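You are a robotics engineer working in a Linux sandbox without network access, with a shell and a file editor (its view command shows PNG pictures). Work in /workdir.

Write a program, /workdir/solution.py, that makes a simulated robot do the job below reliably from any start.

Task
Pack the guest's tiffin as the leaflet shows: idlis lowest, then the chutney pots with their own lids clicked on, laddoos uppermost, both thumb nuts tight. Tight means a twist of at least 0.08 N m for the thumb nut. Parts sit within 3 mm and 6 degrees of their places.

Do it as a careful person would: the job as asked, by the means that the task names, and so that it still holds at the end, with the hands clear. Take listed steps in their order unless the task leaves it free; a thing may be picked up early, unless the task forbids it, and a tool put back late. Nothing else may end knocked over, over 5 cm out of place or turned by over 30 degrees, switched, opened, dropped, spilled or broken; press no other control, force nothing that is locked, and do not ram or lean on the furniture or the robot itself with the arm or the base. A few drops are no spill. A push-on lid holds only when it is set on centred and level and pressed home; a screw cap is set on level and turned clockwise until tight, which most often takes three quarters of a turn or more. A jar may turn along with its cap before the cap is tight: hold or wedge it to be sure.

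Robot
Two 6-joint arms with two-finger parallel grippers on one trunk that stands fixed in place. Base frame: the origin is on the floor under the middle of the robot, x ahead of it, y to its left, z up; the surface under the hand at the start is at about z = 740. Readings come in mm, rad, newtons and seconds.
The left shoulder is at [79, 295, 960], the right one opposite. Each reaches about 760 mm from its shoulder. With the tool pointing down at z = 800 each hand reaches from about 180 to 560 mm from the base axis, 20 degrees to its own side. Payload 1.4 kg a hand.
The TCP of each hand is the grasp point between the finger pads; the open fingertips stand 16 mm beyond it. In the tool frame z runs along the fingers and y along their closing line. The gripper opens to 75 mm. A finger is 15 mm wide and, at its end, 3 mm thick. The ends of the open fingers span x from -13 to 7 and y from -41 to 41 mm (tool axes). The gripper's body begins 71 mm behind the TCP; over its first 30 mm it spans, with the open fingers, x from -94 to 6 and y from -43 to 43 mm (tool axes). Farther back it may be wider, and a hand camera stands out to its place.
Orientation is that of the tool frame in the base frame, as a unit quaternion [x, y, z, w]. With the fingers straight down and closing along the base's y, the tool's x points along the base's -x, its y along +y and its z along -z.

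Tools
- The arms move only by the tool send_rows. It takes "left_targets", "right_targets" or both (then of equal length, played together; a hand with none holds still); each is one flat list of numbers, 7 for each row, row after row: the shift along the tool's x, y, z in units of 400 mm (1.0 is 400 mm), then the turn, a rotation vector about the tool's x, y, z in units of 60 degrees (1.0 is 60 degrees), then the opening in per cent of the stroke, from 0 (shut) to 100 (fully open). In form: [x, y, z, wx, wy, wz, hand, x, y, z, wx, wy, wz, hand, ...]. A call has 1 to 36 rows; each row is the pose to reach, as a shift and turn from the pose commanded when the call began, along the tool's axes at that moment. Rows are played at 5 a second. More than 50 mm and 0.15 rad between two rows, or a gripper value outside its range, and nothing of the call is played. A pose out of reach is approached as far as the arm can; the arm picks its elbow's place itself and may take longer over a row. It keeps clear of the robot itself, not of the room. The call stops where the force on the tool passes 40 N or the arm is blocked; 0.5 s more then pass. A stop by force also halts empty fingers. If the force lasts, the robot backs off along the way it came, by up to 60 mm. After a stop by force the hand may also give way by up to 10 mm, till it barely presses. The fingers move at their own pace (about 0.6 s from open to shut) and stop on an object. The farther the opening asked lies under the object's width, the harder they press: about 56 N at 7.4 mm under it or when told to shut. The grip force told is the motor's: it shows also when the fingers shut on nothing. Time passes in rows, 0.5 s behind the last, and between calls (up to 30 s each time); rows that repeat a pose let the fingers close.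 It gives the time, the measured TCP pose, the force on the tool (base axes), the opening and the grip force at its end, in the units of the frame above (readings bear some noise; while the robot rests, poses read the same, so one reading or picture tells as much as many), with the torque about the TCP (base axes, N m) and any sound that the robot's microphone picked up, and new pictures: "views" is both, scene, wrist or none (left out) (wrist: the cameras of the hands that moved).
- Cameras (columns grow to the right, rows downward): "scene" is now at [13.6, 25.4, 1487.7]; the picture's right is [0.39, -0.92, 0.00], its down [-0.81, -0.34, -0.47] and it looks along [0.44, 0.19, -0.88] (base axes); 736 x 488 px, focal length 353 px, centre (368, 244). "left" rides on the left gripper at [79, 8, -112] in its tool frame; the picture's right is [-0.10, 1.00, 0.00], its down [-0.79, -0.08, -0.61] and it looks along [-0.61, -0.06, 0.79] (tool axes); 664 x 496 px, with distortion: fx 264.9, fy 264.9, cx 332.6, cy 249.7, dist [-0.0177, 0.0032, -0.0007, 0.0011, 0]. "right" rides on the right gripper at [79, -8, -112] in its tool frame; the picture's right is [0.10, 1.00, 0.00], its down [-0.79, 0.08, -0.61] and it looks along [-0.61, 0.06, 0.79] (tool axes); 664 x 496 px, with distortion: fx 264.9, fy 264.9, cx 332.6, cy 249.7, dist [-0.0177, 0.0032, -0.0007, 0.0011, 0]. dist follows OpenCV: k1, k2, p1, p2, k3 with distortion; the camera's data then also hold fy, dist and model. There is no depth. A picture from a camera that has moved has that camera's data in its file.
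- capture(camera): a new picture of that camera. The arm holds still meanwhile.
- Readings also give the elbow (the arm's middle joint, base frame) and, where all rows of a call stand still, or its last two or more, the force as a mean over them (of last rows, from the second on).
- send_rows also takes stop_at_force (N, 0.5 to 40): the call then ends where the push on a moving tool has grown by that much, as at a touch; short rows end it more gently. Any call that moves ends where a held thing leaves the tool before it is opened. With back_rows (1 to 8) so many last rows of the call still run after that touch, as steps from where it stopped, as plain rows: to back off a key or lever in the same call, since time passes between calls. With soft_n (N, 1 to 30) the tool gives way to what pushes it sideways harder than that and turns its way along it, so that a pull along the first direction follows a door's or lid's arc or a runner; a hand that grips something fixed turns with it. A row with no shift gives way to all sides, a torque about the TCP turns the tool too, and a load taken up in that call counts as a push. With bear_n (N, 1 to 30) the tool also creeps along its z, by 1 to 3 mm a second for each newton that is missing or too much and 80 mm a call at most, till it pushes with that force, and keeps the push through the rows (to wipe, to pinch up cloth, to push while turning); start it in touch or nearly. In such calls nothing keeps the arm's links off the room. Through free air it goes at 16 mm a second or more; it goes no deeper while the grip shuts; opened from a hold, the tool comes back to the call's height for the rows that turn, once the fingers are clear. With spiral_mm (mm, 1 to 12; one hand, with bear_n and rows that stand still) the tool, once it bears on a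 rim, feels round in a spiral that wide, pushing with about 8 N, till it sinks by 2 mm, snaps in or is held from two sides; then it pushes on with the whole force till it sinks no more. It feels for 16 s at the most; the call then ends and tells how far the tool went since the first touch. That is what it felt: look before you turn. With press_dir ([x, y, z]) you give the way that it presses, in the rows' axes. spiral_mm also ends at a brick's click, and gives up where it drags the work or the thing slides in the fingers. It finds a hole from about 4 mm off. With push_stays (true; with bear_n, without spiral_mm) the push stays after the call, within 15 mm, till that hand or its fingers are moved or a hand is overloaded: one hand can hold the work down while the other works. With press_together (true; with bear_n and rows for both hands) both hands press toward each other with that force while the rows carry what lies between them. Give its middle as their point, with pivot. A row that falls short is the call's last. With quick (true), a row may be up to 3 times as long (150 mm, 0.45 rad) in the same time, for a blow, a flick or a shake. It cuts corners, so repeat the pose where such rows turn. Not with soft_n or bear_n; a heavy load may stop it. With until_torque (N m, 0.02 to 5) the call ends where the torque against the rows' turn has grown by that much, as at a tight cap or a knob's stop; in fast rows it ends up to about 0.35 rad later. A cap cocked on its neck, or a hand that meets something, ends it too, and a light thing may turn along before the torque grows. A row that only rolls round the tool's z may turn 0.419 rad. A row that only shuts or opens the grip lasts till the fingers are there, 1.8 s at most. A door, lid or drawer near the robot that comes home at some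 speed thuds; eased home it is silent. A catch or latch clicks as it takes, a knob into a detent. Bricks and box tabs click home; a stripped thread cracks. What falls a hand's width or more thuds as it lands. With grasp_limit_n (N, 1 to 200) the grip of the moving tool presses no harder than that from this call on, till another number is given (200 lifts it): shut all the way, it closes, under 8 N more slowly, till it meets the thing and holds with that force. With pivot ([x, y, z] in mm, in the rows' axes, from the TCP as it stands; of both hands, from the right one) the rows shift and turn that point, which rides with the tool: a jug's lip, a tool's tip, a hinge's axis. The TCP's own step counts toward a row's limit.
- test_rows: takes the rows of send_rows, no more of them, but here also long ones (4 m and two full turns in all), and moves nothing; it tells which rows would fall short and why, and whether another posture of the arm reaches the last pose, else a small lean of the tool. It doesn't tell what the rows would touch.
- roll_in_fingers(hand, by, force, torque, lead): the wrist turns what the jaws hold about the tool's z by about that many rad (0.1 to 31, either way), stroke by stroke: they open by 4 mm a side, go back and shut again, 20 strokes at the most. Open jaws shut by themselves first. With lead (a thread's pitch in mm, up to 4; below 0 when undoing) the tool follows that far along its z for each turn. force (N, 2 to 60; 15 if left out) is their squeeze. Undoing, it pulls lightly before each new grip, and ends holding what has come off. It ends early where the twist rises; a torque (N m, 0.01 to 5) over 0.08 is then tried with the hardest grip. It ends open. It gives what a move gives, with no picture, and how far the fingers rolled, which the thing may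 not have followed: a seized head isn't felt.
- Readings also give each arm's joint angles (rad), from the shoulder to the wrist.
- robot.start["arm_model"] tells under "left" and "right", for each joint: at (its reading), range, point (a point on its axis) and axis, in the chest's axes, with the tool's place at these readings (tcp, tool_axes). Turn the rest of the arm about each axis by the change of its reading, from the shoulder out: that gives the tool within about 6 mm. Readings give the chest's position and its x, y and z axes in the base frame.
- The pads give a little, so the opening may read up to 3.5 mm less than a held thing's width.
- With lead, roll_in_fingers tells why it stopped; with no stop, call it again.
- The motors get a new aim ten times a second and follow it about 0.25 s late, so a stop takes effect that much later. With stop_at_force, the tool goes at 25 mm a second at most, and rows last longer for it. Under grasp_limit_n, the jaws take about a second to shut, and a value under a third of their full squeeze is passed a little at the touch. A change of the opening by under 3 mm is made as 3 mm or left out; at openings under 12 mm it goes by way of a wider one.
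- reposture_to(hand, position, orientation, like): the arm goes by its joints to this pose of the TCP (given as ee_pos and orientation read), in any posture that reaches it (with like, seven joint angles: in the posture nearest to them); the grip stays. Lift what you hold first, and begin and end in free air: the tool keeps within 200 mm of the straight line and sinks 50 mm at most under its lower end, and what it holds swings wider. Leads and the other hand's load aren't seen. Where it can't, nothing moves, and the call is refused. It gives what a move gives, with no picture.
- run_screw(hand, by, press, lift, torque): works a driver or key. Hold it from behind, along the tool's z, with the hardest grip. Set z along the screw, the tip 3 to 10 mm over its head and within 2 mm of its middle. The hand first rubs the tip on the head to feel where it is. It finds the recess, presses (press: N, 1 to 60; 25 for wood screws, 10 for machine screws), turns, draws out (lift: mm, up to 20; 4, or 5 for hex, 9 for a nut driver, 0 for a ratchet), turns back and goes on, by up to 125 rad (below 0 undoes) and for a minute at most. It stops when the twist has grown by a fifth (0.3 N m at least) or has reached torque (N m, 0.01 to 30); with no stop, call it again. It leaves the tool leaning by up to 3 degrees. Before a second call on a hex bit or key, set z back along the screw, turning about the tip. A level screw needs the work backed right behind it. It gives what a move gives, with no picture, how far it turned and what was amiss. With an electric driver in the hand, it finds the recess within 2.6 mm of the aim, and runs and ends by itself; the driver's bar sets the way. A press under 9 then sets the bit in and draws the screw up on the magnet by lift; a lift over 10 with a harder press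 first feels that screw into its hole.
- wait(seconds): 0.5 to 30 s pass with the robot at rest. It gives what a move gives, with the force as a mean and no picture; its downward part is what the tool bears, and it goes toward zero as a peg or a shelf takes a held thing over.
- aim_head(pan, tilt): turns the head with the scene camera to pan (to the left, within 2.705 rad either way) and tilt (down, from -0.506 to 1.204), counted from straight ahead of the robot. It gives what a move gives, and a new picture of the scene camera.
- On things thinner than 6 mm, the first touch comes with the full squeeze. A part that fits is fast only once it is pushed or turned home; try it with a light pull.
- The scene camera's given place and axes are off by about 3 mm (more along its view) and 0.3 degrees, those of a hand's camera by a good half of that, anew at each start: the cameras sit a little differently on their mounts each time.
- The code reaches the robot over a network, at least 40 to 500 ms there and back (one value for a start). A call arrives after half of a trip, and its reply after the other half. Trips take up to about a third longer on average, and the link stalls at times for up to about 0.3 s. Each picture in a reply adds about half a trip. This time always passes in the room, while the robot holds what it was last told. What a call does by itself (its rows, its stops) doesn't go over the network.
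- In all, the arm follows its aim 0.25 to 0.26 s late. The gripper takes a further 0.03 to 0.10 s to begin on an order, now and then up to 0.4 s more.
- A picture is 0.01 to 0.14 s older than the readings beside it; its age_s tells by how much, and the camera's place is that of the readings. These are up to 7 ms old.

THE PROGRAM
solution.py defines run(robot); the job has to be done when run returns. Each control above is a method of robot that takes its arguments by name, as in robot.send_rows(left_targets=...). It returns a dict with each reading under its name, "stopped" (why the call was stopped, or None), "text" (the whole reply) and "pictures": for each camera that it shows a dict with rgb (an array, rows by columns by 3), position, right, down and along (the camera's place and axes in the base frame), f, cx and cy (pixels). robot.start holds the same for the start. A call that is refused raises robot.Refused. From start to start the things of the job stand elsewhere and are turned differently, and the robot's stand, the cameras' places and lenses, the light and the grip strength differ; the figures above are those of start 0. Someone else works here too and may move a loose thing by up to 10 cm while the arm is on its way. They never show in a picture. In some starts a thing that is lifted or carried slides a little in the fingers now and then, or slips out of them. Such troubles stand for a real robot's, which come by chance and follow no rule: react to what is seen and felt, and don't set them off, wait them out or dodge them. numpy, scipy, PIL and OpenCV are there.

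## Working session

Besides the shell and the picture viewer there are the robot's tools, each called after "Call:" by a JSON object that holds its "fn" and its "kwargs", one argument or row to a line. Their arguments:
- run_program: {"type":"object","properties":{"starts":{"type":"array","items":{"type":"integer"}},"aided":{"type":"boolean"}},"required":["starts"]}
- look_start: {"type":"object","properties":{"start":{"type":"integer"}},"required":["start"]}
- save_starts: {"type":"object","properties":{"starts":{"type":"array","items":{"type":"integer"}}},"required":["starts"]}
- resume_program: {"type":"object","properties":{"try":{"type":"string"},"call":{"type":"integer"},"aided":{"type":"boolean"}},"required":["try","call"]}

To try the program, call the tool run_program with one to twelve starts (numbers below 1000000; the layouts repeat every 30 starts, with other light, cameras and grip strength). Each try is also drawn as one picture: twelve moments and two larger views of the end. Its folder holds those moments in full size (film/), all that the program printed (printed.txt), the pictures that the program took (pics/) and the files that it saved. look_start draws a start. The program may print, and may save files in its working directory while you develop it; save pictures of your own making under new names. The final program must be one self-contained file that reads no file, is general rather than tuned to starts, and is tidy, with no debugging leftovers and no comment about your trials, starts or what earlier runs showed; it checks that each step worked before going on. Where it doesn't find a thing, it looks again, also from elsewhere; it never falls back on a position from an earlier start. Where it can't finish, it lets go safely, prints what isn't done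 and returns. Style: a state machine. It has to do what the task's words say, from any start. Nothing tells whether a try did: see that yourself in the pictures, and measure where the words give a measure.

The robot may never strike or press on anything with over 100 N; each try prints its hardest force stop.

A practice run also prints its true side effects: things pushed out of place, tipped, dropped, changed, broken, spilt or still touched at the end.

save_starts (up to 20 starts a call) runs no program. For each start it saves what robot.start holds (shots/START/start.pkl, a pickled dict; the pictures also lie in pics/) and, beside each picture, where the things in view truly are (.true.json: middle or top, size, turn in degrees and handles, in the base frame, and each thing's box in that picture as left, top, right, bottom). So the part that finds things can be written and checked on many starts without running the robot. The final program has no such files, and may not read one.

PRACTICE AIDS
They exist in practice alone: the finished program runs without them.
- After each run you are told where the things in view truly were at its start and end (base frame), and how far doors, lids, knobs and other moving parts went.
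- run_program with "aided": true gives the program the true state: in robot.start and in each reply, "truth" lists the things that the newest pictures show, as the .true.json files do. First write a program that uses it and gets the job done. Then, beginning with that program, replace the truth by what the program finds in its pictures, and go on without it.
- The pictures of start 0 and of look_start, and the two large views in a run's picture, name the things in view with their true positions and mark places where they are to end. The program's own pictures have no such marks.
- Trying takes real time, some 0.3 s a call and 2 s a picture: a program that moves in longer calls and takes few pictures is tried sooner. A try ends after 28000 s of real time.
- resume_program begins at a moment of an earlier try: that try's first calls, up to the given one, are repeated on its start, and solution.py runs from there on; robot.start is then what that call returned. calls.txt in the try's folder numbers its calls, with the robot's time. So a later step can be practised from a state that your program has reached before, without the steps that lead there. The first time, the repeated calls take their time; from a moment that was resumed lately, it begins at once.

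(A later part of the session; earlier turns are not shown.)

```bash
cd /workdir; cat src/06_world.py
```

```text
# ------------------------------------------------------------------ the table and what is on it

LYING = spread(0.1, 10, 15, 0.2)
WANDER = spread(0.09, 0.09, 0.35, 0.35)
SLIDING = spread(5, 5, 3, 3) * [1, 1, 1, 1, 0.3, 1]
TRUSTED, SURE, AT_ODDS = 0.55, 0.75, 30.0


class Thing(Body):
    def __init__(self, belief, kind):
        super().__init__(belief, None, np.eye(4), LYING)
        self.kind = kind
        self.exposed = 0.0      # share of its outline that the last picture should have shown
        self.doubted = False    # it was not seen where it should have been
        self.pinch = None       # where it is held, tool axes
        self.failed_grasps = []
        self.turns = 0.0        # of a nut on its thread
        self.upright = True     # a nut is the right way up; None if that is not known
        self.fallen = False     # it has yet to be seen whether a nut came to rest on a face or on its rim

    @property
    def held(self):
        return self.parent is not None and not isinstance(self.parent, Thing)

    @property
    def loose(self):
        return self.parent is None

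    @property
    def awry(self):
        return self.fallen or self.upright is False or self.kind is STANDING_NUT

    def jolt(self, share=1.0):
        """Allows for this thing's having been bumped, or having slid in the fingers."""
        if self.held:
            turning = [1, 1, 1] if self.kind.skin is None else [0, 0, 0] if self.kind.food else [0.3, 0.5, 0]
            self.loosen(share * SLIDING * [*turning, 1, 1, 1], self.pinch)
        elif self.loose:
            self.belief.loosen(self, share * spread(0, 5, 8, 0))
        else:
            guided = self.parent.kind is not TIN
            self.belief.loosen(self, share * (spread(0, 0.3, 0.3, 0) if guided else spread(0, 0, 3, 0)))
            self.parent.jolt(share if guided else 0.5 * share)

    def put_on(self, base):
        """Takes it that this thing was let go on another, or on the table, and may have settled."""
        placed = self.pose()
        if base is None:
            floor = TRAY_Z if self.kind.food and placed[2, 3] > (TABLE_Z + TRAY_Z) / 2 else TABLE_Z
            return self.reset(None, pose(rot_z(yaw_of(placed)), [*placed[:2, 3], floor]), spread(0.1, 3, 3, 0.2))
        if base.kind is TIN:
            x, y, _ = carry(inverse(base.pose()), placed[:3, 3])
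            return self.reset(base, pose(np.eye(3), [x, y, TIN_FLOOR]), spread(0.2, 0, 2.0, 0.4))
        self.pass_to(base, spread(2, 1.5, 1.5, 1.5) if self.kind.skin is None else spread(0.5, 0, 2.0, 1.0))
        if self.kind.skin is not None:
            self.local = pose(np.eye(3), self.local[:3, 3])

    def align_with(self, place):
        """Of a part's two like ends, calls that one its first which points the way of `place`."""
        if self.local[:3, 0] @ place[:3, 0] < 0:
            self.local = self.local @ pose(rot_z(np.pi), np.zeros(3))

    def seat(self, place):
        """Takes it that the rods hold this thing right at its place."""
        self.reset(self.parent, place, spread(0.15, 0.4, 0.4, 0.4))

    def hides(self, eye, points):
        """Which of these points (base frame) this thing covers for an eye above them."""
        back = inverse(self.pose())
        points, rays = carry(back, points), carry(back, eye) - carry(back, points)
        rays /= norm(rays)[:, None]
        z, climb = points[:, 2], rays[:, 2]
        hidden = np.zeros(len(points), bool)
        for x, bore, radius, low, high, rounding in self.kind.drums:
            start, flat = points[:, :2] - [x, 0], rays[:, :2]
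            a, b = np.sum(flat * flat, axis=1) + 1e-9, np.sum(start * flat, axis=1)
            room = b * b - a * (np.sum(start * start, axis=1) - (radius + 0.7 - 0.15 * rounding) ** 2)
            near, far = ((-b + sign * np.sqrt(np.maximum(room, 0))) / a for sign in (-1, 1))
            entry = np.where((norm(start) < bore) & (z > low), far, np.maximum(near, 4))
            hidden |= (room > 0) & (far > 4) & (z + entry * climb < high - 0.2 * rounding) & (z + far * climb > low)
        return hidden


def opened(mask, size):
    """What remains of a region of the plan when all that is narrower than `size` is taken away."""
    return cv2.morphologyEx(mask.astype(np.uint8), cv2.MORPH_OPEN, square(size)) > 0


def distance_to(mask):
    """The distance from a region of the plan, negative within it."""
    outside, inside = (cv2.distanceTransform(m.astype(np.uint8), cv2.DIST_L2, 5) for m in (~mask, mask))
    return np.clip(CELL * (outside - inside), -200, 200)


def hull_of(xy):
    mask = np.zeros(PLAN.shape[:2], np.uint8)
    if len(xy):
        cv2.fillConvexPoly(mask, cv2.convexHull(np.round(cells(xy)).astype(np.int32)), 1)
    return mask > 0


class Room:
    """The fixed things on and around the table, as the head sees them.

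    Large pale things (walls, leaflets) count as tall and may lean away; others count as low.
    """

    def __init__(self):
        self.bare, self.green, self.pale = np.zeros((3, *PLAN.shape[:2]), bool)
        self.tall, self.low, self.tray = np.full((3, *PLAN.shape[:2]), 200, np.float32)
        self.front, self.eye = PLAN[0, 0, 0], None

    def take_in(self, picture, lens):
        colours, shown = plan_view(picture, lens, TABLE_Z + 5)
        self.bare |= shown & (likeness(colours, "table") > 0.5) & (colours.mean(axis=2) > 40)
        self.green |= shown & (likeness(colours, "tray") > 0.5)
        self.pale |= shown & (colours[..., 2] > 1.07 * colours[..., 0]) & (colours.mean(axis=2) > 60)
        self.eye = lens[:3, 3]

    def work_out(self, things):
        """Makes the maps of distances, leaving out what the known things hide."""
        for thing in things:
            for solid in [solid for solid in thing.kind.drums if solid[2] > ROD_RADIUS]:
                points = carry(thing.pose(), skin_of([solid], 8.0))
                shadow = self.eye + (points - self.eye) * (self.eye[2] - TABLE_Z) / (self.eye[2] - points[:, 2:])
                self.bare |= hull_of(np.vstack([points, shadow])[:, :2])
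        _, labels, stats, _ = cv2.connectedComponentsWithStats(opened(self.green, 8).astype(np.uint8))
        tray = hull_of(PLAN[(labels > 0) & (stats[labels, cv2.CC_STAT_AREA] * CELL ** 2 > 8000)])
        solid = ~opened(self.bare, 22) & (distance_to(tray) > 12)
        share = (~solid).mean(axis=1)
        first = np.argmax(share > 0.6 * share.max())
        solid[:first + 8] = opened(solid, 60)[first + 8]
        solid = opened(solid, 20)
        tall = opened(solid & ~opened(~self.pale, 70), 110)
        self.front = PLAN[first, 0, 0]
        self.tall, self.low, self.tray = distance_to(tall), distance_to(solid), distance_to(tray)

    def gaps(self, points):
        """How far points are from the robot's stand, from the fixed things and from the tray's rim."""
        x, y, z = points.T
        height, at = z - TABLE_Z, cells(points[:, :2])
        return np.minimum.reduce([np.maximum(x - 157, z - 925), x - 90,
                                  sample(self.tall, cells(np.c_[x - 0.6 * height, y])) + 8,
                                  np.maximum(sample(self.low, at) + 0.3 * height, height - 110),
                                  np.maximum(np.abs(sample(self.tray, at) + 4) - 4, height - 10)])

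    def free(self, points):
        """How far within the bare table these places lie, or within the tray if they are at its height."""
        at = cells(points[..., :2])
        table = np.minimum.reduce([points[..., 0] - self.front, sample(self.low, at), sample(self.tray, at)])
        return np.where(points[..., 2] > TABLE_Z + 2, -sample(self.tray, at) - 6, table)


def adrift(camera):
    """Whether too little is known of a camera's axes to look for each thing by itself."""
    return norm(camera.doubt()[:3]) > 1.2 * DEG


class World:
    """All that is known of the things, and the means to learn more from a picture."""

    def __init__(self):
        self.belief = Belief()
        self.things = []
        self.missing = [Thing(self.belief, kind) for kind in KINDS for _ in range(kind.count)]
        self.room = Room()

    def of_kind(self, kind):
        return [thing for thing in self.things if thing.kind.name == kind.name]

    def tiffin(self):
        """The frame and the flat parts on it, lowest first."""
        parts = [thing for thing in self.things if thing.kind.skin is None and isinstance(thing.parent, Thing)]
        return self.of_kind(FRAME) + sorted(parts, key=lambda part: part.local[2, 3])

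    def lose(self, thing):
        self.things.remove(thing)
        self.missing.append(thing)
        thing.reset(None, thing.pose(), LYING)
        if thing.kind in (NUT, STANDING_NUT):
            thing.kind, thing.upright, thing.fallen = NUT, None, True

    def join(self, pot, cap):
        """From now on a pot and its lid are one thing."""
        self.things.remove(cap)
        pot.kind, pot.local = CLOSED[pot.kind], shifted(pot.local, cap.local[:3, 3] * [1, 1, 0])
        pot.put_on(pot.parent)

    def measure(self, camera, body, sighting):
        placed, J = body.seen_from(camera)
        return sighting.root @ J, sighting.pull - sighting.root @ twist_between(sighting.placed, placed)

    def take_in(self, camera, pairs):
        """Updates the belief with pairs of a body and its sighting."""
        def measure():
            slopes, misfits = zip(*(self.measure(camera, *pair) for pair in pairs))
            return np.vstack(slopes), np.concatenate(misfits)
        if pairs:
            self.belief.update(measure)

    def in_plain_view(self, camera, kind, placed, things):
        """A test for points (camera axes) of a part at this pose: that none of these things covers them."""
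        lens = camera.pose()
        way = placed[:3, 3] - lens[:3, 3]
        between = [other for other in things if norm(np.cross(other.pose()[:3, 3] - lens[:3, 3], way)) / norm(way)
                   < other.kind.radius + kind.radius + other.kind.height + kind.height]

        def visible(points):
            points = carry(lens, points)
            return ~np.any([np.zeros(len(points), bool)] + [other.hides(lens[:3, 3], points) for other in between], axis=0)
        return visible

    def uncovered(self, camera, thing):
        others = [other for other in self.things if other is not thing or thing.kind.skin is None]
        return self.in_plain_view(camera, thing.kind, thing.pose(), others)

    def slack(self, camera, thing):
        """A thing's pose in a camera's axes, and generously how far it may be off."""
        placed, J = thing.seen_from(camera)
        root = in_axes(inverse(camera.pose())) * spread(0.3, 0.5, 1.0, 1.0)
        return placed, 2 * J @ self.belief.P @ J.T + root @ root.T

    def orient(self, picture, camera):
        """Finds how a camera that is not yet calibrated looks at the known things."""
        contours = []
        for thing in self.things:
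            placed = thing.seen_from(camera)[0]
            if 60 < placed[2, 3] and norm(placed[:3, 3]) < 520:
                points, _, normals, seen = in_view(picture, thing.kind, placed, None)
                some = slice(None, None, 1 + len(points) // 24)
                if seen > 0.5:
                    contours.append((thing.kind.colour, carry(placed, points[some]), normals[some]))
        if contours:
            J = in_axes(camera.pose()).T @ camera.slopes()
            return seek(picture, contours, np.zeros(3), 1.5 * J @ self.belief.P @ J.T, 700)
        return np.zeros(6)

    def tin_around(self, thing):
        for tin in self.of_kind(TIN) if thing.kind.skin is not None else []:
            x, y, z = carry(inverse(tin.pose()), thing.pose()[:3, 3])
            if np.hypot(x, y) < TIN_RADIUS and 0 < z < TIN_TOP:
                return tin

    def mirrored(self, camera, thing):
        """Whether a thing is seen against the inside of a tin's wall, whose reflections falsify its outline."""
        way = camera.pose()[:3, 3] - thing.pose()[:3, 3]
        slant = 17 * DEG if thing.kind is IDLI else 37 * DEG    # white on steel shows only from straight above
        return self.tin_around(thing) and (thing.held or way[2] < np.cos(slant) * norm(way))

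    def glancing(self, camera, thing):
        """Whether a thing is seen at too flat an angle for its distance to be sure of it."""
        way = camera.pose()[:3, 3] - carry(thing.pose(), thing.kind.face * UP)
        if thing.held:
            return thing.kind is NUT and unit(way)[2] < 0.29
        return unit(way)[2] < min(norm(way) / 700, 0.5)

    def telling(self, thing):
        """The least share of a thing's outline that tells where it is."""
        return 0.75 if thing.kind is IDLI and self.tin_around(thing) else 0.25

    def recognise(self, picture, thing, placed, slack, visible, least):
        looks = thing.kind.in_shade if self.tin_around(thing) else thing.kind
        sighting = fit(picture, HELD_TIN if thing.held and looks is TIN else looks, placed, slack, visible)
        if sighting and sighting.support > least and sighting.seen > self.telling(thing) and sighting.ends > 0.42:
            if sighting.fill > 0.25 or sighting.support > 0.9 or not thing.loose:
                return sighting

    def tell_stance(self, picture, camera, nut):
        """Sees from close above whether a fallen nut lies on a face or stands on its rim."""
        lens, was = camera.pose(), nut.pose()
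        way = (lens - was)[:3, 3]
        if norm(way) > 320 or unit(way)[2] < 0.8:
            return
        root, visible = in_axes(inverse(lens)) * spread(0.4, 10, 7, 2), self.uncovered(camera, nut)
        fits = [fit(picture, kind, inverse(lens) @ was @ pose(rot_z(turn * DEG), np.zeros(3)), root @ root.T, visible)
                for kind, turn in [(NUT, 0), *((STANDING_NUT, turn) for turn in range(-80, 90, 20))]]
        best = max(filter(None, fits), key=lambda sighting: sighting.support * sighting.seen, default=None)
        if best and best.support * best.seen > SURE and best.fill > 0.25:
            placed = lens @ best.placed
            if best.kind is not nut.kind and (placed - was)[:3, 3] @ was[:3, 0] > 0:     # it has toppled on by itself
                nut.upright = None
            nut.kind, nut.fallen = best.kind, False
            nut.reset(None, pose(rot_z(yaw_of(placed)), [*placed[:2, 3], was[2, 3]]), LYING)

    def follow(self, picture, camera):
        """Refines all things that a picture shows; gives the sightings that agree with each other."""
        lost_bearings = adrift(camera)
        turned_by = nudged(np.eye(4), self.orient(picture, camera)) if lost_bearings else np.eye(4)
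        found = {}
        for thing in self.things:
            if thing.fallen and thing.loose:
                self.tell_stance(picture, camera, thing)
            placed, slack = self.slack(camera, thing)
            if lost_bearings:
                placed, slack = turned_by @ placed, np.diag(spread(1.5, 1.5, 5, 5) ** 2)
            visible = None if lost_bearings else self.uncovered(camera, thing)
            edge_on = (thing.kind.skin is None or thing.held) and self.glancing(camera, thing)
            unseen = placed[2, 3] < 40 or edge_on or self.mirrored(camera, thing)
            thing.exposed = 0.0 if unseen else in_view(picture, thing.kind, placed, visible)[3]
            if thing.exposed < self.telling(thing) - 0.05:
                thing.exposed = 0.0
            elif sighting := self.recognise(picture, thing, placed, slack, visible, TRUSTED):
                found[thing] = sighting
        while found:
            surprises = self.belief.surprises([self.measure(camera, *pair) for pair in found.items()])
            if max(surprises) < AT_ODDS:
                break
            del found[list(found)[np.argmax(surprises)]]
        if lost_bearings and len(found) < max(3, sum(thing.exposed > 0.7 for thing in self.things) / 2):
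            return {}
        self.take_in(camera, list(found.items()))
        self.account_for_rest(picture, camera, found)
        return found

    def account_for_rest(self, picture, camera, found):
        """Adds what is found a little off its place, and doubts what should have shown and does not."""
        tiffin = self.tiffin()
        for thing in sorted(set(self.things) - set(found), key=lambda thing: -thing.exposed * thing.kind.radius):
            ends = [found[part].ends for part in tiffin if part in found]
            pinned = (thing in tiffin or thing.kind is NUT and thing.parent in tiffin) and max(ends, default=0) > 0.75
            if thing.exposed < 0.35 or pinned or (self.tin_around(thing) and not ends):
                continue
            if self.glancing(camera, thing):
                thing.exposed = 0.0
            elif sighting := self.trace(picture, camera, thing):
                found[thing] = sighting
            elif thing.kind.skin is not None and hinted(picture, thing.kind, thing.seen_from(camera)[0]):
                thing.exposed = 0.0
        for group in [tiffin] + [[thing] for thing in self.things if thing not in tiffin]:
            seen = set(group) & set(found)
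            if seen or any(thing.exposed > 0.7 for thing in group):
                group[0].doubted = not seen

    def seek_near(self, picture, camera, thing):
        least = TRUSTED if thing.kind is IDLI and self.tin_around(thing) else SURE
        return self.recognise(picture, thing, *self.slack(camera, thing), self.uncovered(camera, thing), least)

    def trace(self, picture, camera, thing):
        """Looks for a thing a little way off its place."""
        calm = self.belief.P.copy()
        thing.jolt()
        sighting = self.seek_near(picture, camera, thing)
        if sighting and sighting.seen > 0.35 and self.belief.surprises([self.measure(camera, thing, sighting)])[0] < AT_ODDS:
            self.take_in(camera, [(thing, sighting)])
            return sighting
        self.belief.P = calm

    def discover(self, picture, camera, wanted, least=SURE):
        """Looks all over a picture for things that are missing or are not where they were."""
        lens, wanted, found = camera.pose(), list(wanted), {}
        root = in_axes(inverse(lens)) * spread(0.4, 8, 5, 3)

        def lying_at(placed):
            return [thing for thing in self.things if not thing.held and footprint(thing.kind, thing.pose(), placed[:2, 3], 5)]

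        tiffin = self.tiffin()
        if len(tiffin) > 1 and tiffin[0] in wanted:
            wanted.remove(tiffin[0])
            found.update(self.relocate(picture, camera))
        others = [thing for thing in self.things if thing not in wanted]
        sightings = []
        for kind in dict.fromkeys(thing.kind for thing in wanted):
            for placed in candidates(picture, lens, kind, kind.floor):
                if not set(lying_at(placed)) & set(others) and lies_free(picture, kind, inverse(lens) @ placed) > 0.4:
                    sightings.append(fit(picture, kind, inverse(lens) @ placed, root @ root.T,
                                         self.in_plain_view(camera, kind, placed, others)))
        for sighting in sorted(filter(None, sightings), key=lambda s: -merit(picture, s)):
            placed = lens @ sighting.placed
            placed = pose(rot_z(yaw_of(placed)), [*placed[:2, 3], floor_under(picture, sighting)])
            ways = {thing: 150.0 if thing in self.missing else norm(thing.pose()[:3, 3] - placed[:3, 3])
                    for thing in wanted if thing.kind is sighting.kind}
            thing = min(ways, key=ways.get, default=None)
            if not thing or ways[thing] > 230 or merit(picture, sighting) < least or not set(lying_at(placed)) <= set(wanted):
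                continue
            for other in lying_at(placed):
                self.lose(other)
            if thing in self.missing:
                self.missing.remove(thing)
                self.things.append(thing)
            wanted.remove(thing)
            thing.reset(None, placed, LYING)
            thing.doubted, found[thing] = False, sighting
            self.take_in(camera, [(thing, sighting)])
        return found

    def relocate(self, picture, camera):
        """Looks all over a picture for the tiffin, which shows best by its uppermost tin or its lid."""
        frame, *_, top = [part for part in self.tiffin() if part.kind is not HANDLE]
        was, rest = frame.local, [thing.pose()[:2, 3] for thing in self.of_kind(top.kind) if thing.loose]
        for placed in candidates(picture, camera.pose(), top.kind, top.pose()[2, 3]):
            if norm(placed[:2, 3] - was[:2, 3]) < 130 and all(norm(placed[:2, 3] - at) > 80 for at in rest):
                frame.local = pose(rot_z(wrap(yaw_of(placed) - yaw_of(was), np.pi)) @ was[:3, :3], [*placed[:2, 3], was[2, 3]])
                if sighting := self.trace(picture, camera, top):
                    frame.doubted = False
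                    return {top: sighting}
                frame.local = was
        return {}

    def rummage(self, picture, camera, tin):
        """Looks for missing things on the floor of a tin."""
        found = {}
        for thing in [thing for thing in self.missing if thing.kind.skin is not None]:
            taken = [other.pose()[:3, 3] for other in self.things if other.parent is tin]
            for spot in [np.zeros(3), *arc(0, 0, 24, spacing=18)[:, :3]]:
                thing.reset(tin, pose(np.eye(3), spot + TIN_FLOOR * UP), spread(0.5, 0, 6, 1))
                sighting = not self.mirrored(camera, thing) and self.seek_near(picture, camera, thing)
                if not sighting or sighting.seen < 0.5 or (sighting.fill < 0.25 and thing.kind is not IDLI):
                    continue
                if all(norm(carry(camera.pose(), sighting.placed[:3, 3]) - at) > 28 for at in taken):
                    self.missing.remove(thing)
                    self.things.append(thing)
                    self.take_in(camera, [(thing, sighting)])
                    thing.doubted, found[thing] = False, sighting
                    break
        return found

    def unaccounted(self):
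        return self.missing + [thing for thing in self.things if thing.doubted and thing.loose]


class Hand:
    """The estimate of where one gripper and its camera truly are."""

    def __init__(self, world, start, side):
        self.world, self.side = world, side
        self.chain = Chain(start, side)
        self.linkage = Linkage(world.belief, self.chain)
        self.tool = Body(world.belief, self.linkage, np.eye(4), WANDER)
        mount = inverse(self.chain.tool) @ Picture(start["pictures"][side], np.ones(3)).given
        self.camera = Body(world.belief, self.tool, mount, spread(0.2, 0.2, 1.6, 1.6))
        self.width, self.whites = STROKE, []

    @property
    def calibrated(self):
        return not adrift(self.camera)

    def read(self, reply):
        reading = pose(Rotation.from_quat(reply[self.side + "_orientation"]).as_matrix(), reply[self.side + "_ee_pos"])
        moved = twist_between(self.linkage.reading, reading)
        way = norm(moved[3:]) + 200 * norm(moved[:3])
        self.width = reply[self.side + "_width"]
        if way > 0.6:
            self.linkage.read(np.array(reply[self.side + "_joint angles"])[Chain.MOVING], reading)
            kept = 0.93 * np.exp(-way / 200)
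            self.tool.local = blend(np.eye(4), self.tool.local, kept)
            stretched = 1 + min(self.linkage.straying(self.linkage.pose()) / 0.13, 3) ** 2
            self.world.belief.fade(self.tool, kept, WANDER * np.repeat([1, stretched], 3))

    def picture(self, reply):
        """The hand camera's picture; its first pictures, from high above, tell the table's colour."""
        if len(self.whites) < 5:
            self.whites.append(Picture(reply["pictures"][self.side]).white)
        picture = Picture(reply["pictures"][self.side], np.median(self.whites, axis=0))
        picture.hide_hand(inverse(self.camera.local), self.width)
        return picture

    def find_fingers(self, picture):
        """Learns how the camera sits from the outline of the fully open fingers."""
        sighting = fit(picture, FINGERS, inverse(self.camera.local), np.diag(spread(0.2, 0.2, 2, 2) ** 2))
        if sighting and sighting.support > 0.7:
            self.world.take_in(self.camera, [(self.tool, sighting)])


class Head:
    def __init__(self, world):
        self.world = world
        self.neck = Body(world.belief, None, np.eye(4), np.zeros(6))
        self.camera = Body(world.belief, self.neck, np.eye(4), spread(0.3, 0.3, 2.5, 4.0))

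    def picture(self, reply):
        picture = Picture(reply["pictures"]["scene"])
        self.neck.reset(None, picture.given, spread(0.05, 0.05, 0.5, 0.5))
        return picture
```

```bash
cd /workdir; cat src/04_vision.py
```

```text
# ------------------------------------------------------------------ pictures

# For each colour: its hue (blueness + j greenness, relative to the table) and how far that may be off.
HUES = {"table": (0j, 0.06), "tray": (0.2 + 0.57j, 0.13), "steel": (0.29 - 0.03j, 0.11), "white": (0.14 - 0.02j, 0.07),
        "orange": (-1.02 + 0.13j, 0.1), "brass": (-0.6 + 0.17j, 0.09), "salmon": (-0.66 - 0.25j, 0.07),
        "red": (-1.02 - 0.59j, 0.11), "olive": (-0.03 + 0.43j, 0.09), "green": (0.3 + 0.6j, 0.09),
        "ivory": (0.14 - 0.02j, 0.07)}
# The weights of red, green and blue that make its edges stand out, and that of an edge of any sort.
EDGES = {"dark": (-0.1, -0.1, -0.1, 0), "steel": (-1, 0, 1, 0.1), "white": (0, 0, 0, 0.3), "ivory": (3.7, 0.18, -3.34, 0),
         "orange": (0.4, 0, -0.4, 0.1), "brass": (0.5, 0, -0.5, 0.1),
         "salmon": (0.6, -0.6, 0, 0.18), "red": (0.6, -0.6, 0, 0.18),
         "olive": (-0.35, 0.7, -0.35, 0.18), "green": (-0.35, 0.7, -0.35, 0.18)}


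def sample(image, uv):
    """Bilinear values of an image at points of any array shape."""
    flat = np.asarray(uv, np.float32).reshape(-1, 2)
    padded = np.resize(flat, (-(-len(flat) // 512), 512, 2))
    values = cv2.remap(image, padded, None, cv2.INTER_LINEAR, borderMode=cv2.BORDER_REPLICATE)
    return values.reshape(-1, *image.shape[2:])[:len(flat)].reshape(uv.shape[:-1] + image.shape[2:])


def step_up(values, low, high):
    return np.clip((values - low) / (high - low), 0, 1)


class Picture:
    """One picture with its lens, its colours relative to the table's, and what the hand hides."""

    def __init__(self, data, white=None):
        self.rgb = np.asarray(data["rgb"], np.float32)
        self.focal = np.array([data["f"], data.get("fy", data["f"])], float)
        self.middle = np.array([data["cx"], data["cy"]], float)
        self.lens = np.array(data.get("dist", np.zeros(5)), float)
        axes = Rotation.from_matrix(np.c_[data["right"], data["down"], data["along"]])
        self.given = pose(axes.as_matrix(), data["position"])
        self.size = np.array(self.rgb.shape[1::-1])
        self.hidden = np.zeros(self.rgb.shape[:2], np.uint8)
        self.white = self.table_colour() if white is None else white
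        self.colours = cv2.GaussianBlur(self.rgb, (0, 0), 0.7) / self.white.astype(np.float32)
        self.light = self.colours.mean(axis=2)

    def project(self, points):
        """Pixels of points given in the camera's axes."""
        depth = np.maximum(points[..., 2], 0.3 * norm(points))
        x, y = points[..., 0] / depth, points[..., 1] / depth
        k1, k2, p1, p2, k3 = self.lens
        r2 = x * x + y * y
        gain = 1 + r2 * (k1 + r2 * (k2 + r2 * k3))
        bent = np.stack([x * gain + 2 * p1 * x * y + p2 * (r2 + 2 * x * x),
                         y * gain + 2 * p2 * x * y + p1 * (r2 + 2 * y * y)], axis=-1)
        return bent * self.focal + self.middle

    def shows(self, uv):
        inside = np.all((uv > 3) & (uv < self.size - 4), axis=-1)
        return inside & (sample(self.hidden, uv) == 0)

    def hide(self, points, margin=4):
        """Marks the convex body around these points (camera axes) as hiding what is behind it."""
        hull = cv2.convexHull(np.round(self.project(points)).astype(np.int32))
        cv2.fillConvexPoly(self.hidden, hull, 255)
        cv2.polylines(self.hidden, [hull], True, 255, 2 * margin + 1)

    def hide_hand(self, tool, width):
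        """Marks what the hand hides, given the tool's pose in the camera's axes."""
        for upper, lower in itertools.pairwise(FINGER[:, 0]):
            for side in (1, -1):
                slab = np.vstack([finger_section(upper, width), finger_section(lower, width)])
                self.hide(carry(tool, slab * [1, side, 1]), 2)
        self.hide(carry(tool, list(itertools.product(*HAND_BOXES[0].T))))

    def table_colour(self):
        """The commonest colour where the table must be, scaled so that the table's light is 100."""
        x, y = np.meshgrid(np.arange(300, 700, 8.0), np.arange(-450, 550, 8.0))
        uv = self.project(carry(inverse(self.given), np.c_[x.ravel(), y.ravel(), np.full(x.size, TABLE_Z)]))
        seen = sample(cv2.GaussianBlur(self.rgb, (0, 0), 1.5), uv[self.shows(uv)])
        seen = seen[(seen.mean(axis=1) > 45) & (seen.max(axis=1) < 250)]
        hues = seen / seen.mean(axis=1, keepdims=True)
        hue, light = np.array([1.02, 1.03, 0.95]), 100.0
        for reach in (0.12, 0.08, 0.05, 0.04, 0.04):
            near = norm(hues - hue) < reach
            if near.sum() > 20:
                hue, light = np.median(hues[near], axis=0), np.median(seen[near].mean(axis=1))
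        return hue * light / 100


def contrast(colour, inside, outside):
    """How well a part of this colour shows where its edge runs between these two."""
    *weights, plain = EDGES[colour]
    return np.maximum((inside - outside) @ np.array(weights, np.float32), plain * norm(inside - outside))


def likeness(colours, colour):
    """How far colours (relative to the table's) belong to a class, from 0 to 1."""
    r, g, b = np.moveaxis(colours, -1, 0)
    light = (r + g + b) / 3 + 3
    if colour == "dark":
        return step_up(light, 62, 48) * step_up(b - r, -6, 0)
    hue, (own, tolerance) = ((b - r) + 1j * (g - (r + b) / 2)) / light, HUES[colour]
    if abs(own) < 0.4:
        return step_up(np.abs(hue - own), 2 * tolerance, tolerance) * step_up(light, *((40, 60) if own else (8, 20)))
    off = (hue - own) * abs(own) / own      # sheen pales a strong colour more than it shifts it
    return step_up(np.hypot(0.4 * off.real, off.imag), 2 * tolerance, tolerance) * step_up(light, 8, 20)


def silhouette(picture, skin, placed):
    """Points of a convex body's edge as seen (part axes), their pixels and the outward normals there."""
    uv = picture.project(carry(placed, skin))
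    corners = cv2.convexHull(uv.astype(np.float32), returnPoints=False)[:, 0]
    corners = np.r_[corners, corners[0]]
    length = np.r_[0, np.cumsum(norm(np.diff(uv[corners], axis=0)))]
    stations = np.linspace(0, length[-1], 48, endpoint=False)
    points = np.stack([np.interp(stations, length, column) for column in skin[corners].T], axis=1)
    uv = picture.project(carry(placed, points))
    across = (np.roll(uv, -1, axis=0) - np.roll(uv, 1, axis=0))[:, ::-1] * [1, -1]
    across *= (np.sign(np.sum(across * (uv - uv.mean(axis=0)), axis=1)) / (norm(across) + 1e-9))[:, None]
    return points, uv, across


def contour(picture, kind, placed):
    """The same for any part: a flat one is known by the outline of its top face."""
    if kind.outline is None:
        return silhouette(picture, kind.skin, placed)
    points, normals, along = np.hsplit(kind.outline, 3)
    uv, ahead, out = (picture.project(carry(placed, p)) for p in (points, points + 0.2 * along, points + 0.2 * normals))
    across = (ahead - uv)[:, ::-1] * [1, -1]
    across *= (np.sign(np.sum(across * (out - uv), axis=1)) / (norm(across) + 1e-9))[:, None]
    return points, uv, across


def find_edges(picture, colour, uv, normals, reach):
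    """For each contour point, the offset along its normal at which the colour ends, and if it is clear."""
    offsets = np.arange(-reach - 1, reach + 1.1, 0.5)
    line = uv[:, None] + offsets[:, None] * normals[:, None]
    aside = normals[:, None, ::-1] * [1, -1]
    profile = sum(sample(picture.colours, line + k * aside) for k in (-1, 0, 1)) / 3
    drop = contrast(colour, profile[:, :-2], profile[:, 2:])
    offsets = offsets[1:-1]
    peaks = (drop[:, 1:-1] >= drop[:, :-2]) & (drop[:, 1:-1] >= drop[:, 2:])
    best = 1 + np.argmax(peaks * drop[:, 1:-1] * np.exp(-0.5 * (offsets[1:-1] / reach) ** 2), axis=1)
    rows = np.arange(len(uv))
    before, top, after = drop[rows, best - 1], drop[rows, best], drop[rows, best + 1]
    found = offsets[best] + 0.25 * np.clip((after - before) / (2 * top - before - after + 1e-6), -1, 1)
    return found, peaks[rows, best - 1] & (top > 0.6 + 0.02 * sample(picture.light, uv))


@dataclass
class Sighting:
    """A part's pose in a camera's axes.  For a twist t away from it the misfit is root @ t - pull."""
    kind: Kind
    placed: np.ndarray
    root: np.ndarray
    pull: np.ndarray
    seen: float         # share of the contour that was in view
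    support: float      # share of that which the picture bears out
    fill: float         # how well the colour inside suits
    ends: float         # the support of its ears alone, which tell how it is turned; 0.5 if none show


def in_view(picture, kind, placed, visible):
    """The part of a contour that a picture shows, and what share that is."""
    points, uv, normals = contour(picture, kind, placed)
    shown = picture.shows(uv) & picture.shows(uv + 3 * normals)
    if visible is not None:
        shown &= visible(carry(placed, points))
    return points[shown], uv[shown], normals[shown], shown.mean()


def seek(picture, contours, origin, slack, tries=300):
    """The twist about `origin`, of covariance `slack`, that lays contours best on the edges of their colours.

    Each contour is a colour, points in the camera's axes and their normals in the picture.
    """
    chance = np.random.default_rng(0)
    firmness, middle, scatter = np.linalg.inv(slack), np.zeros(6), slack
    for count in (3 * tries, tries, tries, tries, tries):
        twists = np.vstack([middle, chance.multivariate_normal(middle, scatter, count, method="eigh")])
        turns = Rotation.from_rotvec(twists[:, :3]).as_matrix().transpose(0, 2, 1)
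        drops = []
        for colour, points, normals in contours:
            uv = picture.project((points - origin) @ turns + origin + twists[:, None, 3:])
            span = np.clip(0.3 * norm(uv.std(axis=0)).mean(), 1.5, 5.0) * normals
            drop = contrast(colour, sample(picture.colours, uv - span), sample(picture.colours, uv + span))
            drops.append(np.clip(drop / (sample(picture.light, uv) + 20), -0.12, 0.12) * picture.shows(uv))
        score = np.hstack(drops).mean(axis=1) / 0.12 - 0.006 * np.sum(twists @ firmness * twists, axis=1)
        best = twists[np.argsort(-score)[:12]]
        middle, scatter = best[0], (best - best[0]).T @ (best - best[0]) / 12 + 0.1 * scatter
    return middle


def fit(picture, kind, guess, slack, visible=None):
    """Fits a part's contour to a picture, starting from its pose `guess` in the camera's axes.

    slack is the covariance of that guess as a twist; visible tells which points nothing hides.
    """
    if guess[2, 3] < 40:
        return None
    points, uv, normals, seen = in_view(picture, kind, guess, visible)
    if len(points) < 12:
        return None
    some = slice(None, None, 1 + len(points) // 50)
    start = seek(picture, [(kind.colour, carry(guess, points[some]), normals[some])], guess[:3, 3], slack, 150)
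    placed, firmness = nudged(guess, start), np.linalg.inv(slack)
    for window, tolerance in ((4, 3.0), (3, 2.0), (2, 1.4), (2, 1.2)):
        points, uv, normals, seen = in_view(picture, kind, placed, visible)
        if len(points) < 12:
            return None
        offsets, clear = find_edges(picture, kind.colour, uv, normals, window)
        at = carry(placed, points)
        slopes = np.stack([np.sum((picture.project(at + 0.1 * e) - uv) * normals, axis=1) / 0.1
                           for e in np.eye(3)], axis=1)
        turns = np.cross(at - placed[:3, 3], slopes)
        if kind.skin is not None and kind is not STANDING_NUT:
            turns -= np.outer(turns @ placed[:3, 2], placed[:3, 2])
        J = np.c_[turns, slopes, np.ones(len(at))]
        prior = np.pad(firmness, (0, 1))
        prior[6, 6] = 1 / 0.3 ** 2
        back = np.r_[twist_between(placed, guess), 0]
        step = np.zeros(7)
        for limit in (2 * tolerance, 1.4 * tolerance, tolerance):
            weights = clear * np.clip(1 - ((offsets - J @ step) / limit) ** 2, 0, 1) ** 2 / 0.5 ** 2
            step = np.linalg.solve(J.T @ (J * weights[:, None]) + prior, J.T @ (weights * offsets) + prior @ back)
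        placed = nudged(placed, step[:6])
    misfit = offsets - J[:, :6] @ step[:6] - np.clip(step[6], -0.5, 0.5)
    good = clear & (np.abs(misfit) < 0.9)
    if good.sum() < 10:
        return None
    # Errors that all points share (blur, a slightly wrong model) bound what a contour can tell.
    shared = np.c_[0.3 * J[:, 6], 0.15 * normals, 0.5 * DEG * J[:, :3], 0.15 * J[:, 3:6]]
    root_weights = np.sqrt(weights)[:, None]
    A, B = np.c_[J[:, :6], offsets - J[:, :6] @ step[:6]] * root_weights, shared * root_weights
    normal = A.T @ A - A.T @ B @ np.linalg.solve(B.T @ B + np.eye(B.shape[1]), B.T @ A)
    values, vectors = np.linalg.eigh(normal[:6, :6])
    keep = values > 1e-3
    root = (vectors[:, keep] * np.sqrt(values[keep])).T
    pull = vectors[:, keep].T @ normal[:6, 6] / np.sqrt(values[keep])
    depths = [2, 6 * picture.focal[0] / placed[2, 3]] if kind in POTS else [2]      # a pot's wall is too dark to tell by
    fill = max(likeness(sample(picture.colours, uv - depth * normals), kind.colour).mean() for depth in depths)
    ends = good[np.abs(points[:, 0]) > PLATE_RADIUS + 1]
    return Sighting(kind, placed, root, pull, seen, good.mean(), fill, ends.mean() if len(ends) > 11 else 0.5)


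# The table's plan, in square cells.
CELL = 2.5
PLAN = np.dstack(np.meshgrid(np.arange(140, 860, CELL), np.arange(-600, 820, CELL), indexing="ij"))


def cells(xy):
    """Column and row in the plan."""
    return (xy - PLAN[0, 0])[..., ::-1] / CELL


def plan_view(picture, lens, z):
    """The picture's colours laid out on a level plane, and where that is in view."""
    uv = picture.project(carry(inverse(lens), np.dstack([PLAN, np.full(PLAN.shape[:2], z)])))
    return sample(picture.colours, uv), picture.shows(uv)


def square(size):
    return np.ones((2 * int(size / CELL / 2) + 1,) * 2, np.uint8)


def footprint(kind, placed, xy, margin=0.0):
    """Which of these places a part covers, seen from above."""
    return np.any([norm(xy - carry(placed, [x, 0, 0])[:2]) < radius + margin for x, _, radius, *_ in kind.drums], axis=0)


@functools.cache
def stencil(kind, yaw):
    """Weighs the inside of a part's edge against its surroundings."""
    span = CELL * np.arange(-int(kind.radius / CELL) - 7, int(kind.radius / CELL) + 8)
    xy, placed = np.dstack(np.meshgrid(span, span, indexing="ij")), pose(rot_z(yaw), np.zeros(3))
    inner, outer = (footprint(kind, placed, xy, high) & ~footprint(kind, placed, xy, low)
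                    for low, high in ((-12, -1.5), (4, 11)))
    return (inner / inner.sum() - outer / outer.sum()).astype(np.float32)


def candidates(picture, lens, kind, floor):
    """Poses on a level at which a picture looks like a kind of part, best first."""
    colours, shown = plan_view(picture, lens, floor + kind.face)
    like = np.where(shown, likeness(colours, kind.colour), 0.25).astype(np.float32)
    yaws = np.arange(0, 180, 10) * DEG if kind.skin is None else [0.0]
    scores = np.array([cv2.filter2D(like, -1, stencil(kind, yaw)) for yaw in yaws])
    best = scores.max(axis=0) * shown * (norm(PLAN - lens[:2, 3]) < 1.8 * (lens[2, 3] - floor)) * (PLAN[..., 0] > 160)
    for _ in range(kind.count + 5):
        at = np.unravel_index(np.argmax(best), best.shape)
        if best[at] < 0.35:
            return
        yield pose(rot_z(yaws[np.argmax(scores[:, at[0], at[1]])]), [*PLAN[at], floor])
        cv2.circle(best, (int(at[1]), int(at[0])), int((15 + kind.radius) / CELL), 0, -1)


def ring_around(picture, kind, placed):
    _, uv, normals = silhouette(picture, kind.skin if kind.outline is None else kind.outline[:, :3], placed)
    return uv + (2 + 5 * picture.focal[0] / placed[2, 3]) * normals


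def floor_under(picture, sighting):
    """The height of what a sighted part lies on."""
    around = sample(picture.colours, ring_around(picture, sighting.kind, sighting.placed))
    return TRAY_Z if likeness(around, "tray").mean() > (0.2 if sighting.kind.food else 0.7) else TABLE_Z


def lies_free(picture, kind, placed):
    """How far a part at this pose has table or tray all round it, from 0 to 1."""
    ring = ring_around(picture, kind, placed)
    around = sample(picture.colours, ring)
    ground = np.max([likeness(around, "table"), likeness(around, "tray"), 0.7 * likeness(around, "dark")], axis=0)
    return np.where(picture.shows(ring), ground * (1 - likeness(around, kind.colour)), 0.6).mean()


def hinted(picture, kind, placed):
    """Whether a round part's colour is where it should be, even if its edges are too faint to tell."""
    uv = contour(picture, kind, placed)[1]
    uv = 0.7 * uv + 0.3 * uv.mean(axis=0)
    return np.sum(picture.shows(uv) * (likeness(sample(picture.colours, uv), kind.colour) - 0.5)) > 0


def merit(picture, sighting):
    """How sure it is, from 0 to 1, that a sighting shows a loose part of its kind."""
    kind, placed = sighting.kind, sighting.placed
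    sure = sighting.support * step_up(sighting.fill, 0.1, 0.6) * step_up(lies_free(picture, kind, placed), 0.35, 0.7)
    if kind in (FRAME, LID):
        points = np.vstack([arc(0, kind.face + 2, radius, spacing=radius / 2)[:, :3] for radius in (4, 40)])
        middle, rest = np.split(sample(picture.light, picture.project(carry(placed, points))), 2)
        knob = step_up(np.median(middle) / (np.median(rest) + 1), 0.9, 0.7)
        sure *= min(1.0, 1.15 * knob) if kind is LID else 1 - knob
    return sure * step_up(sighting.seen, 0.45, 0.8)
```

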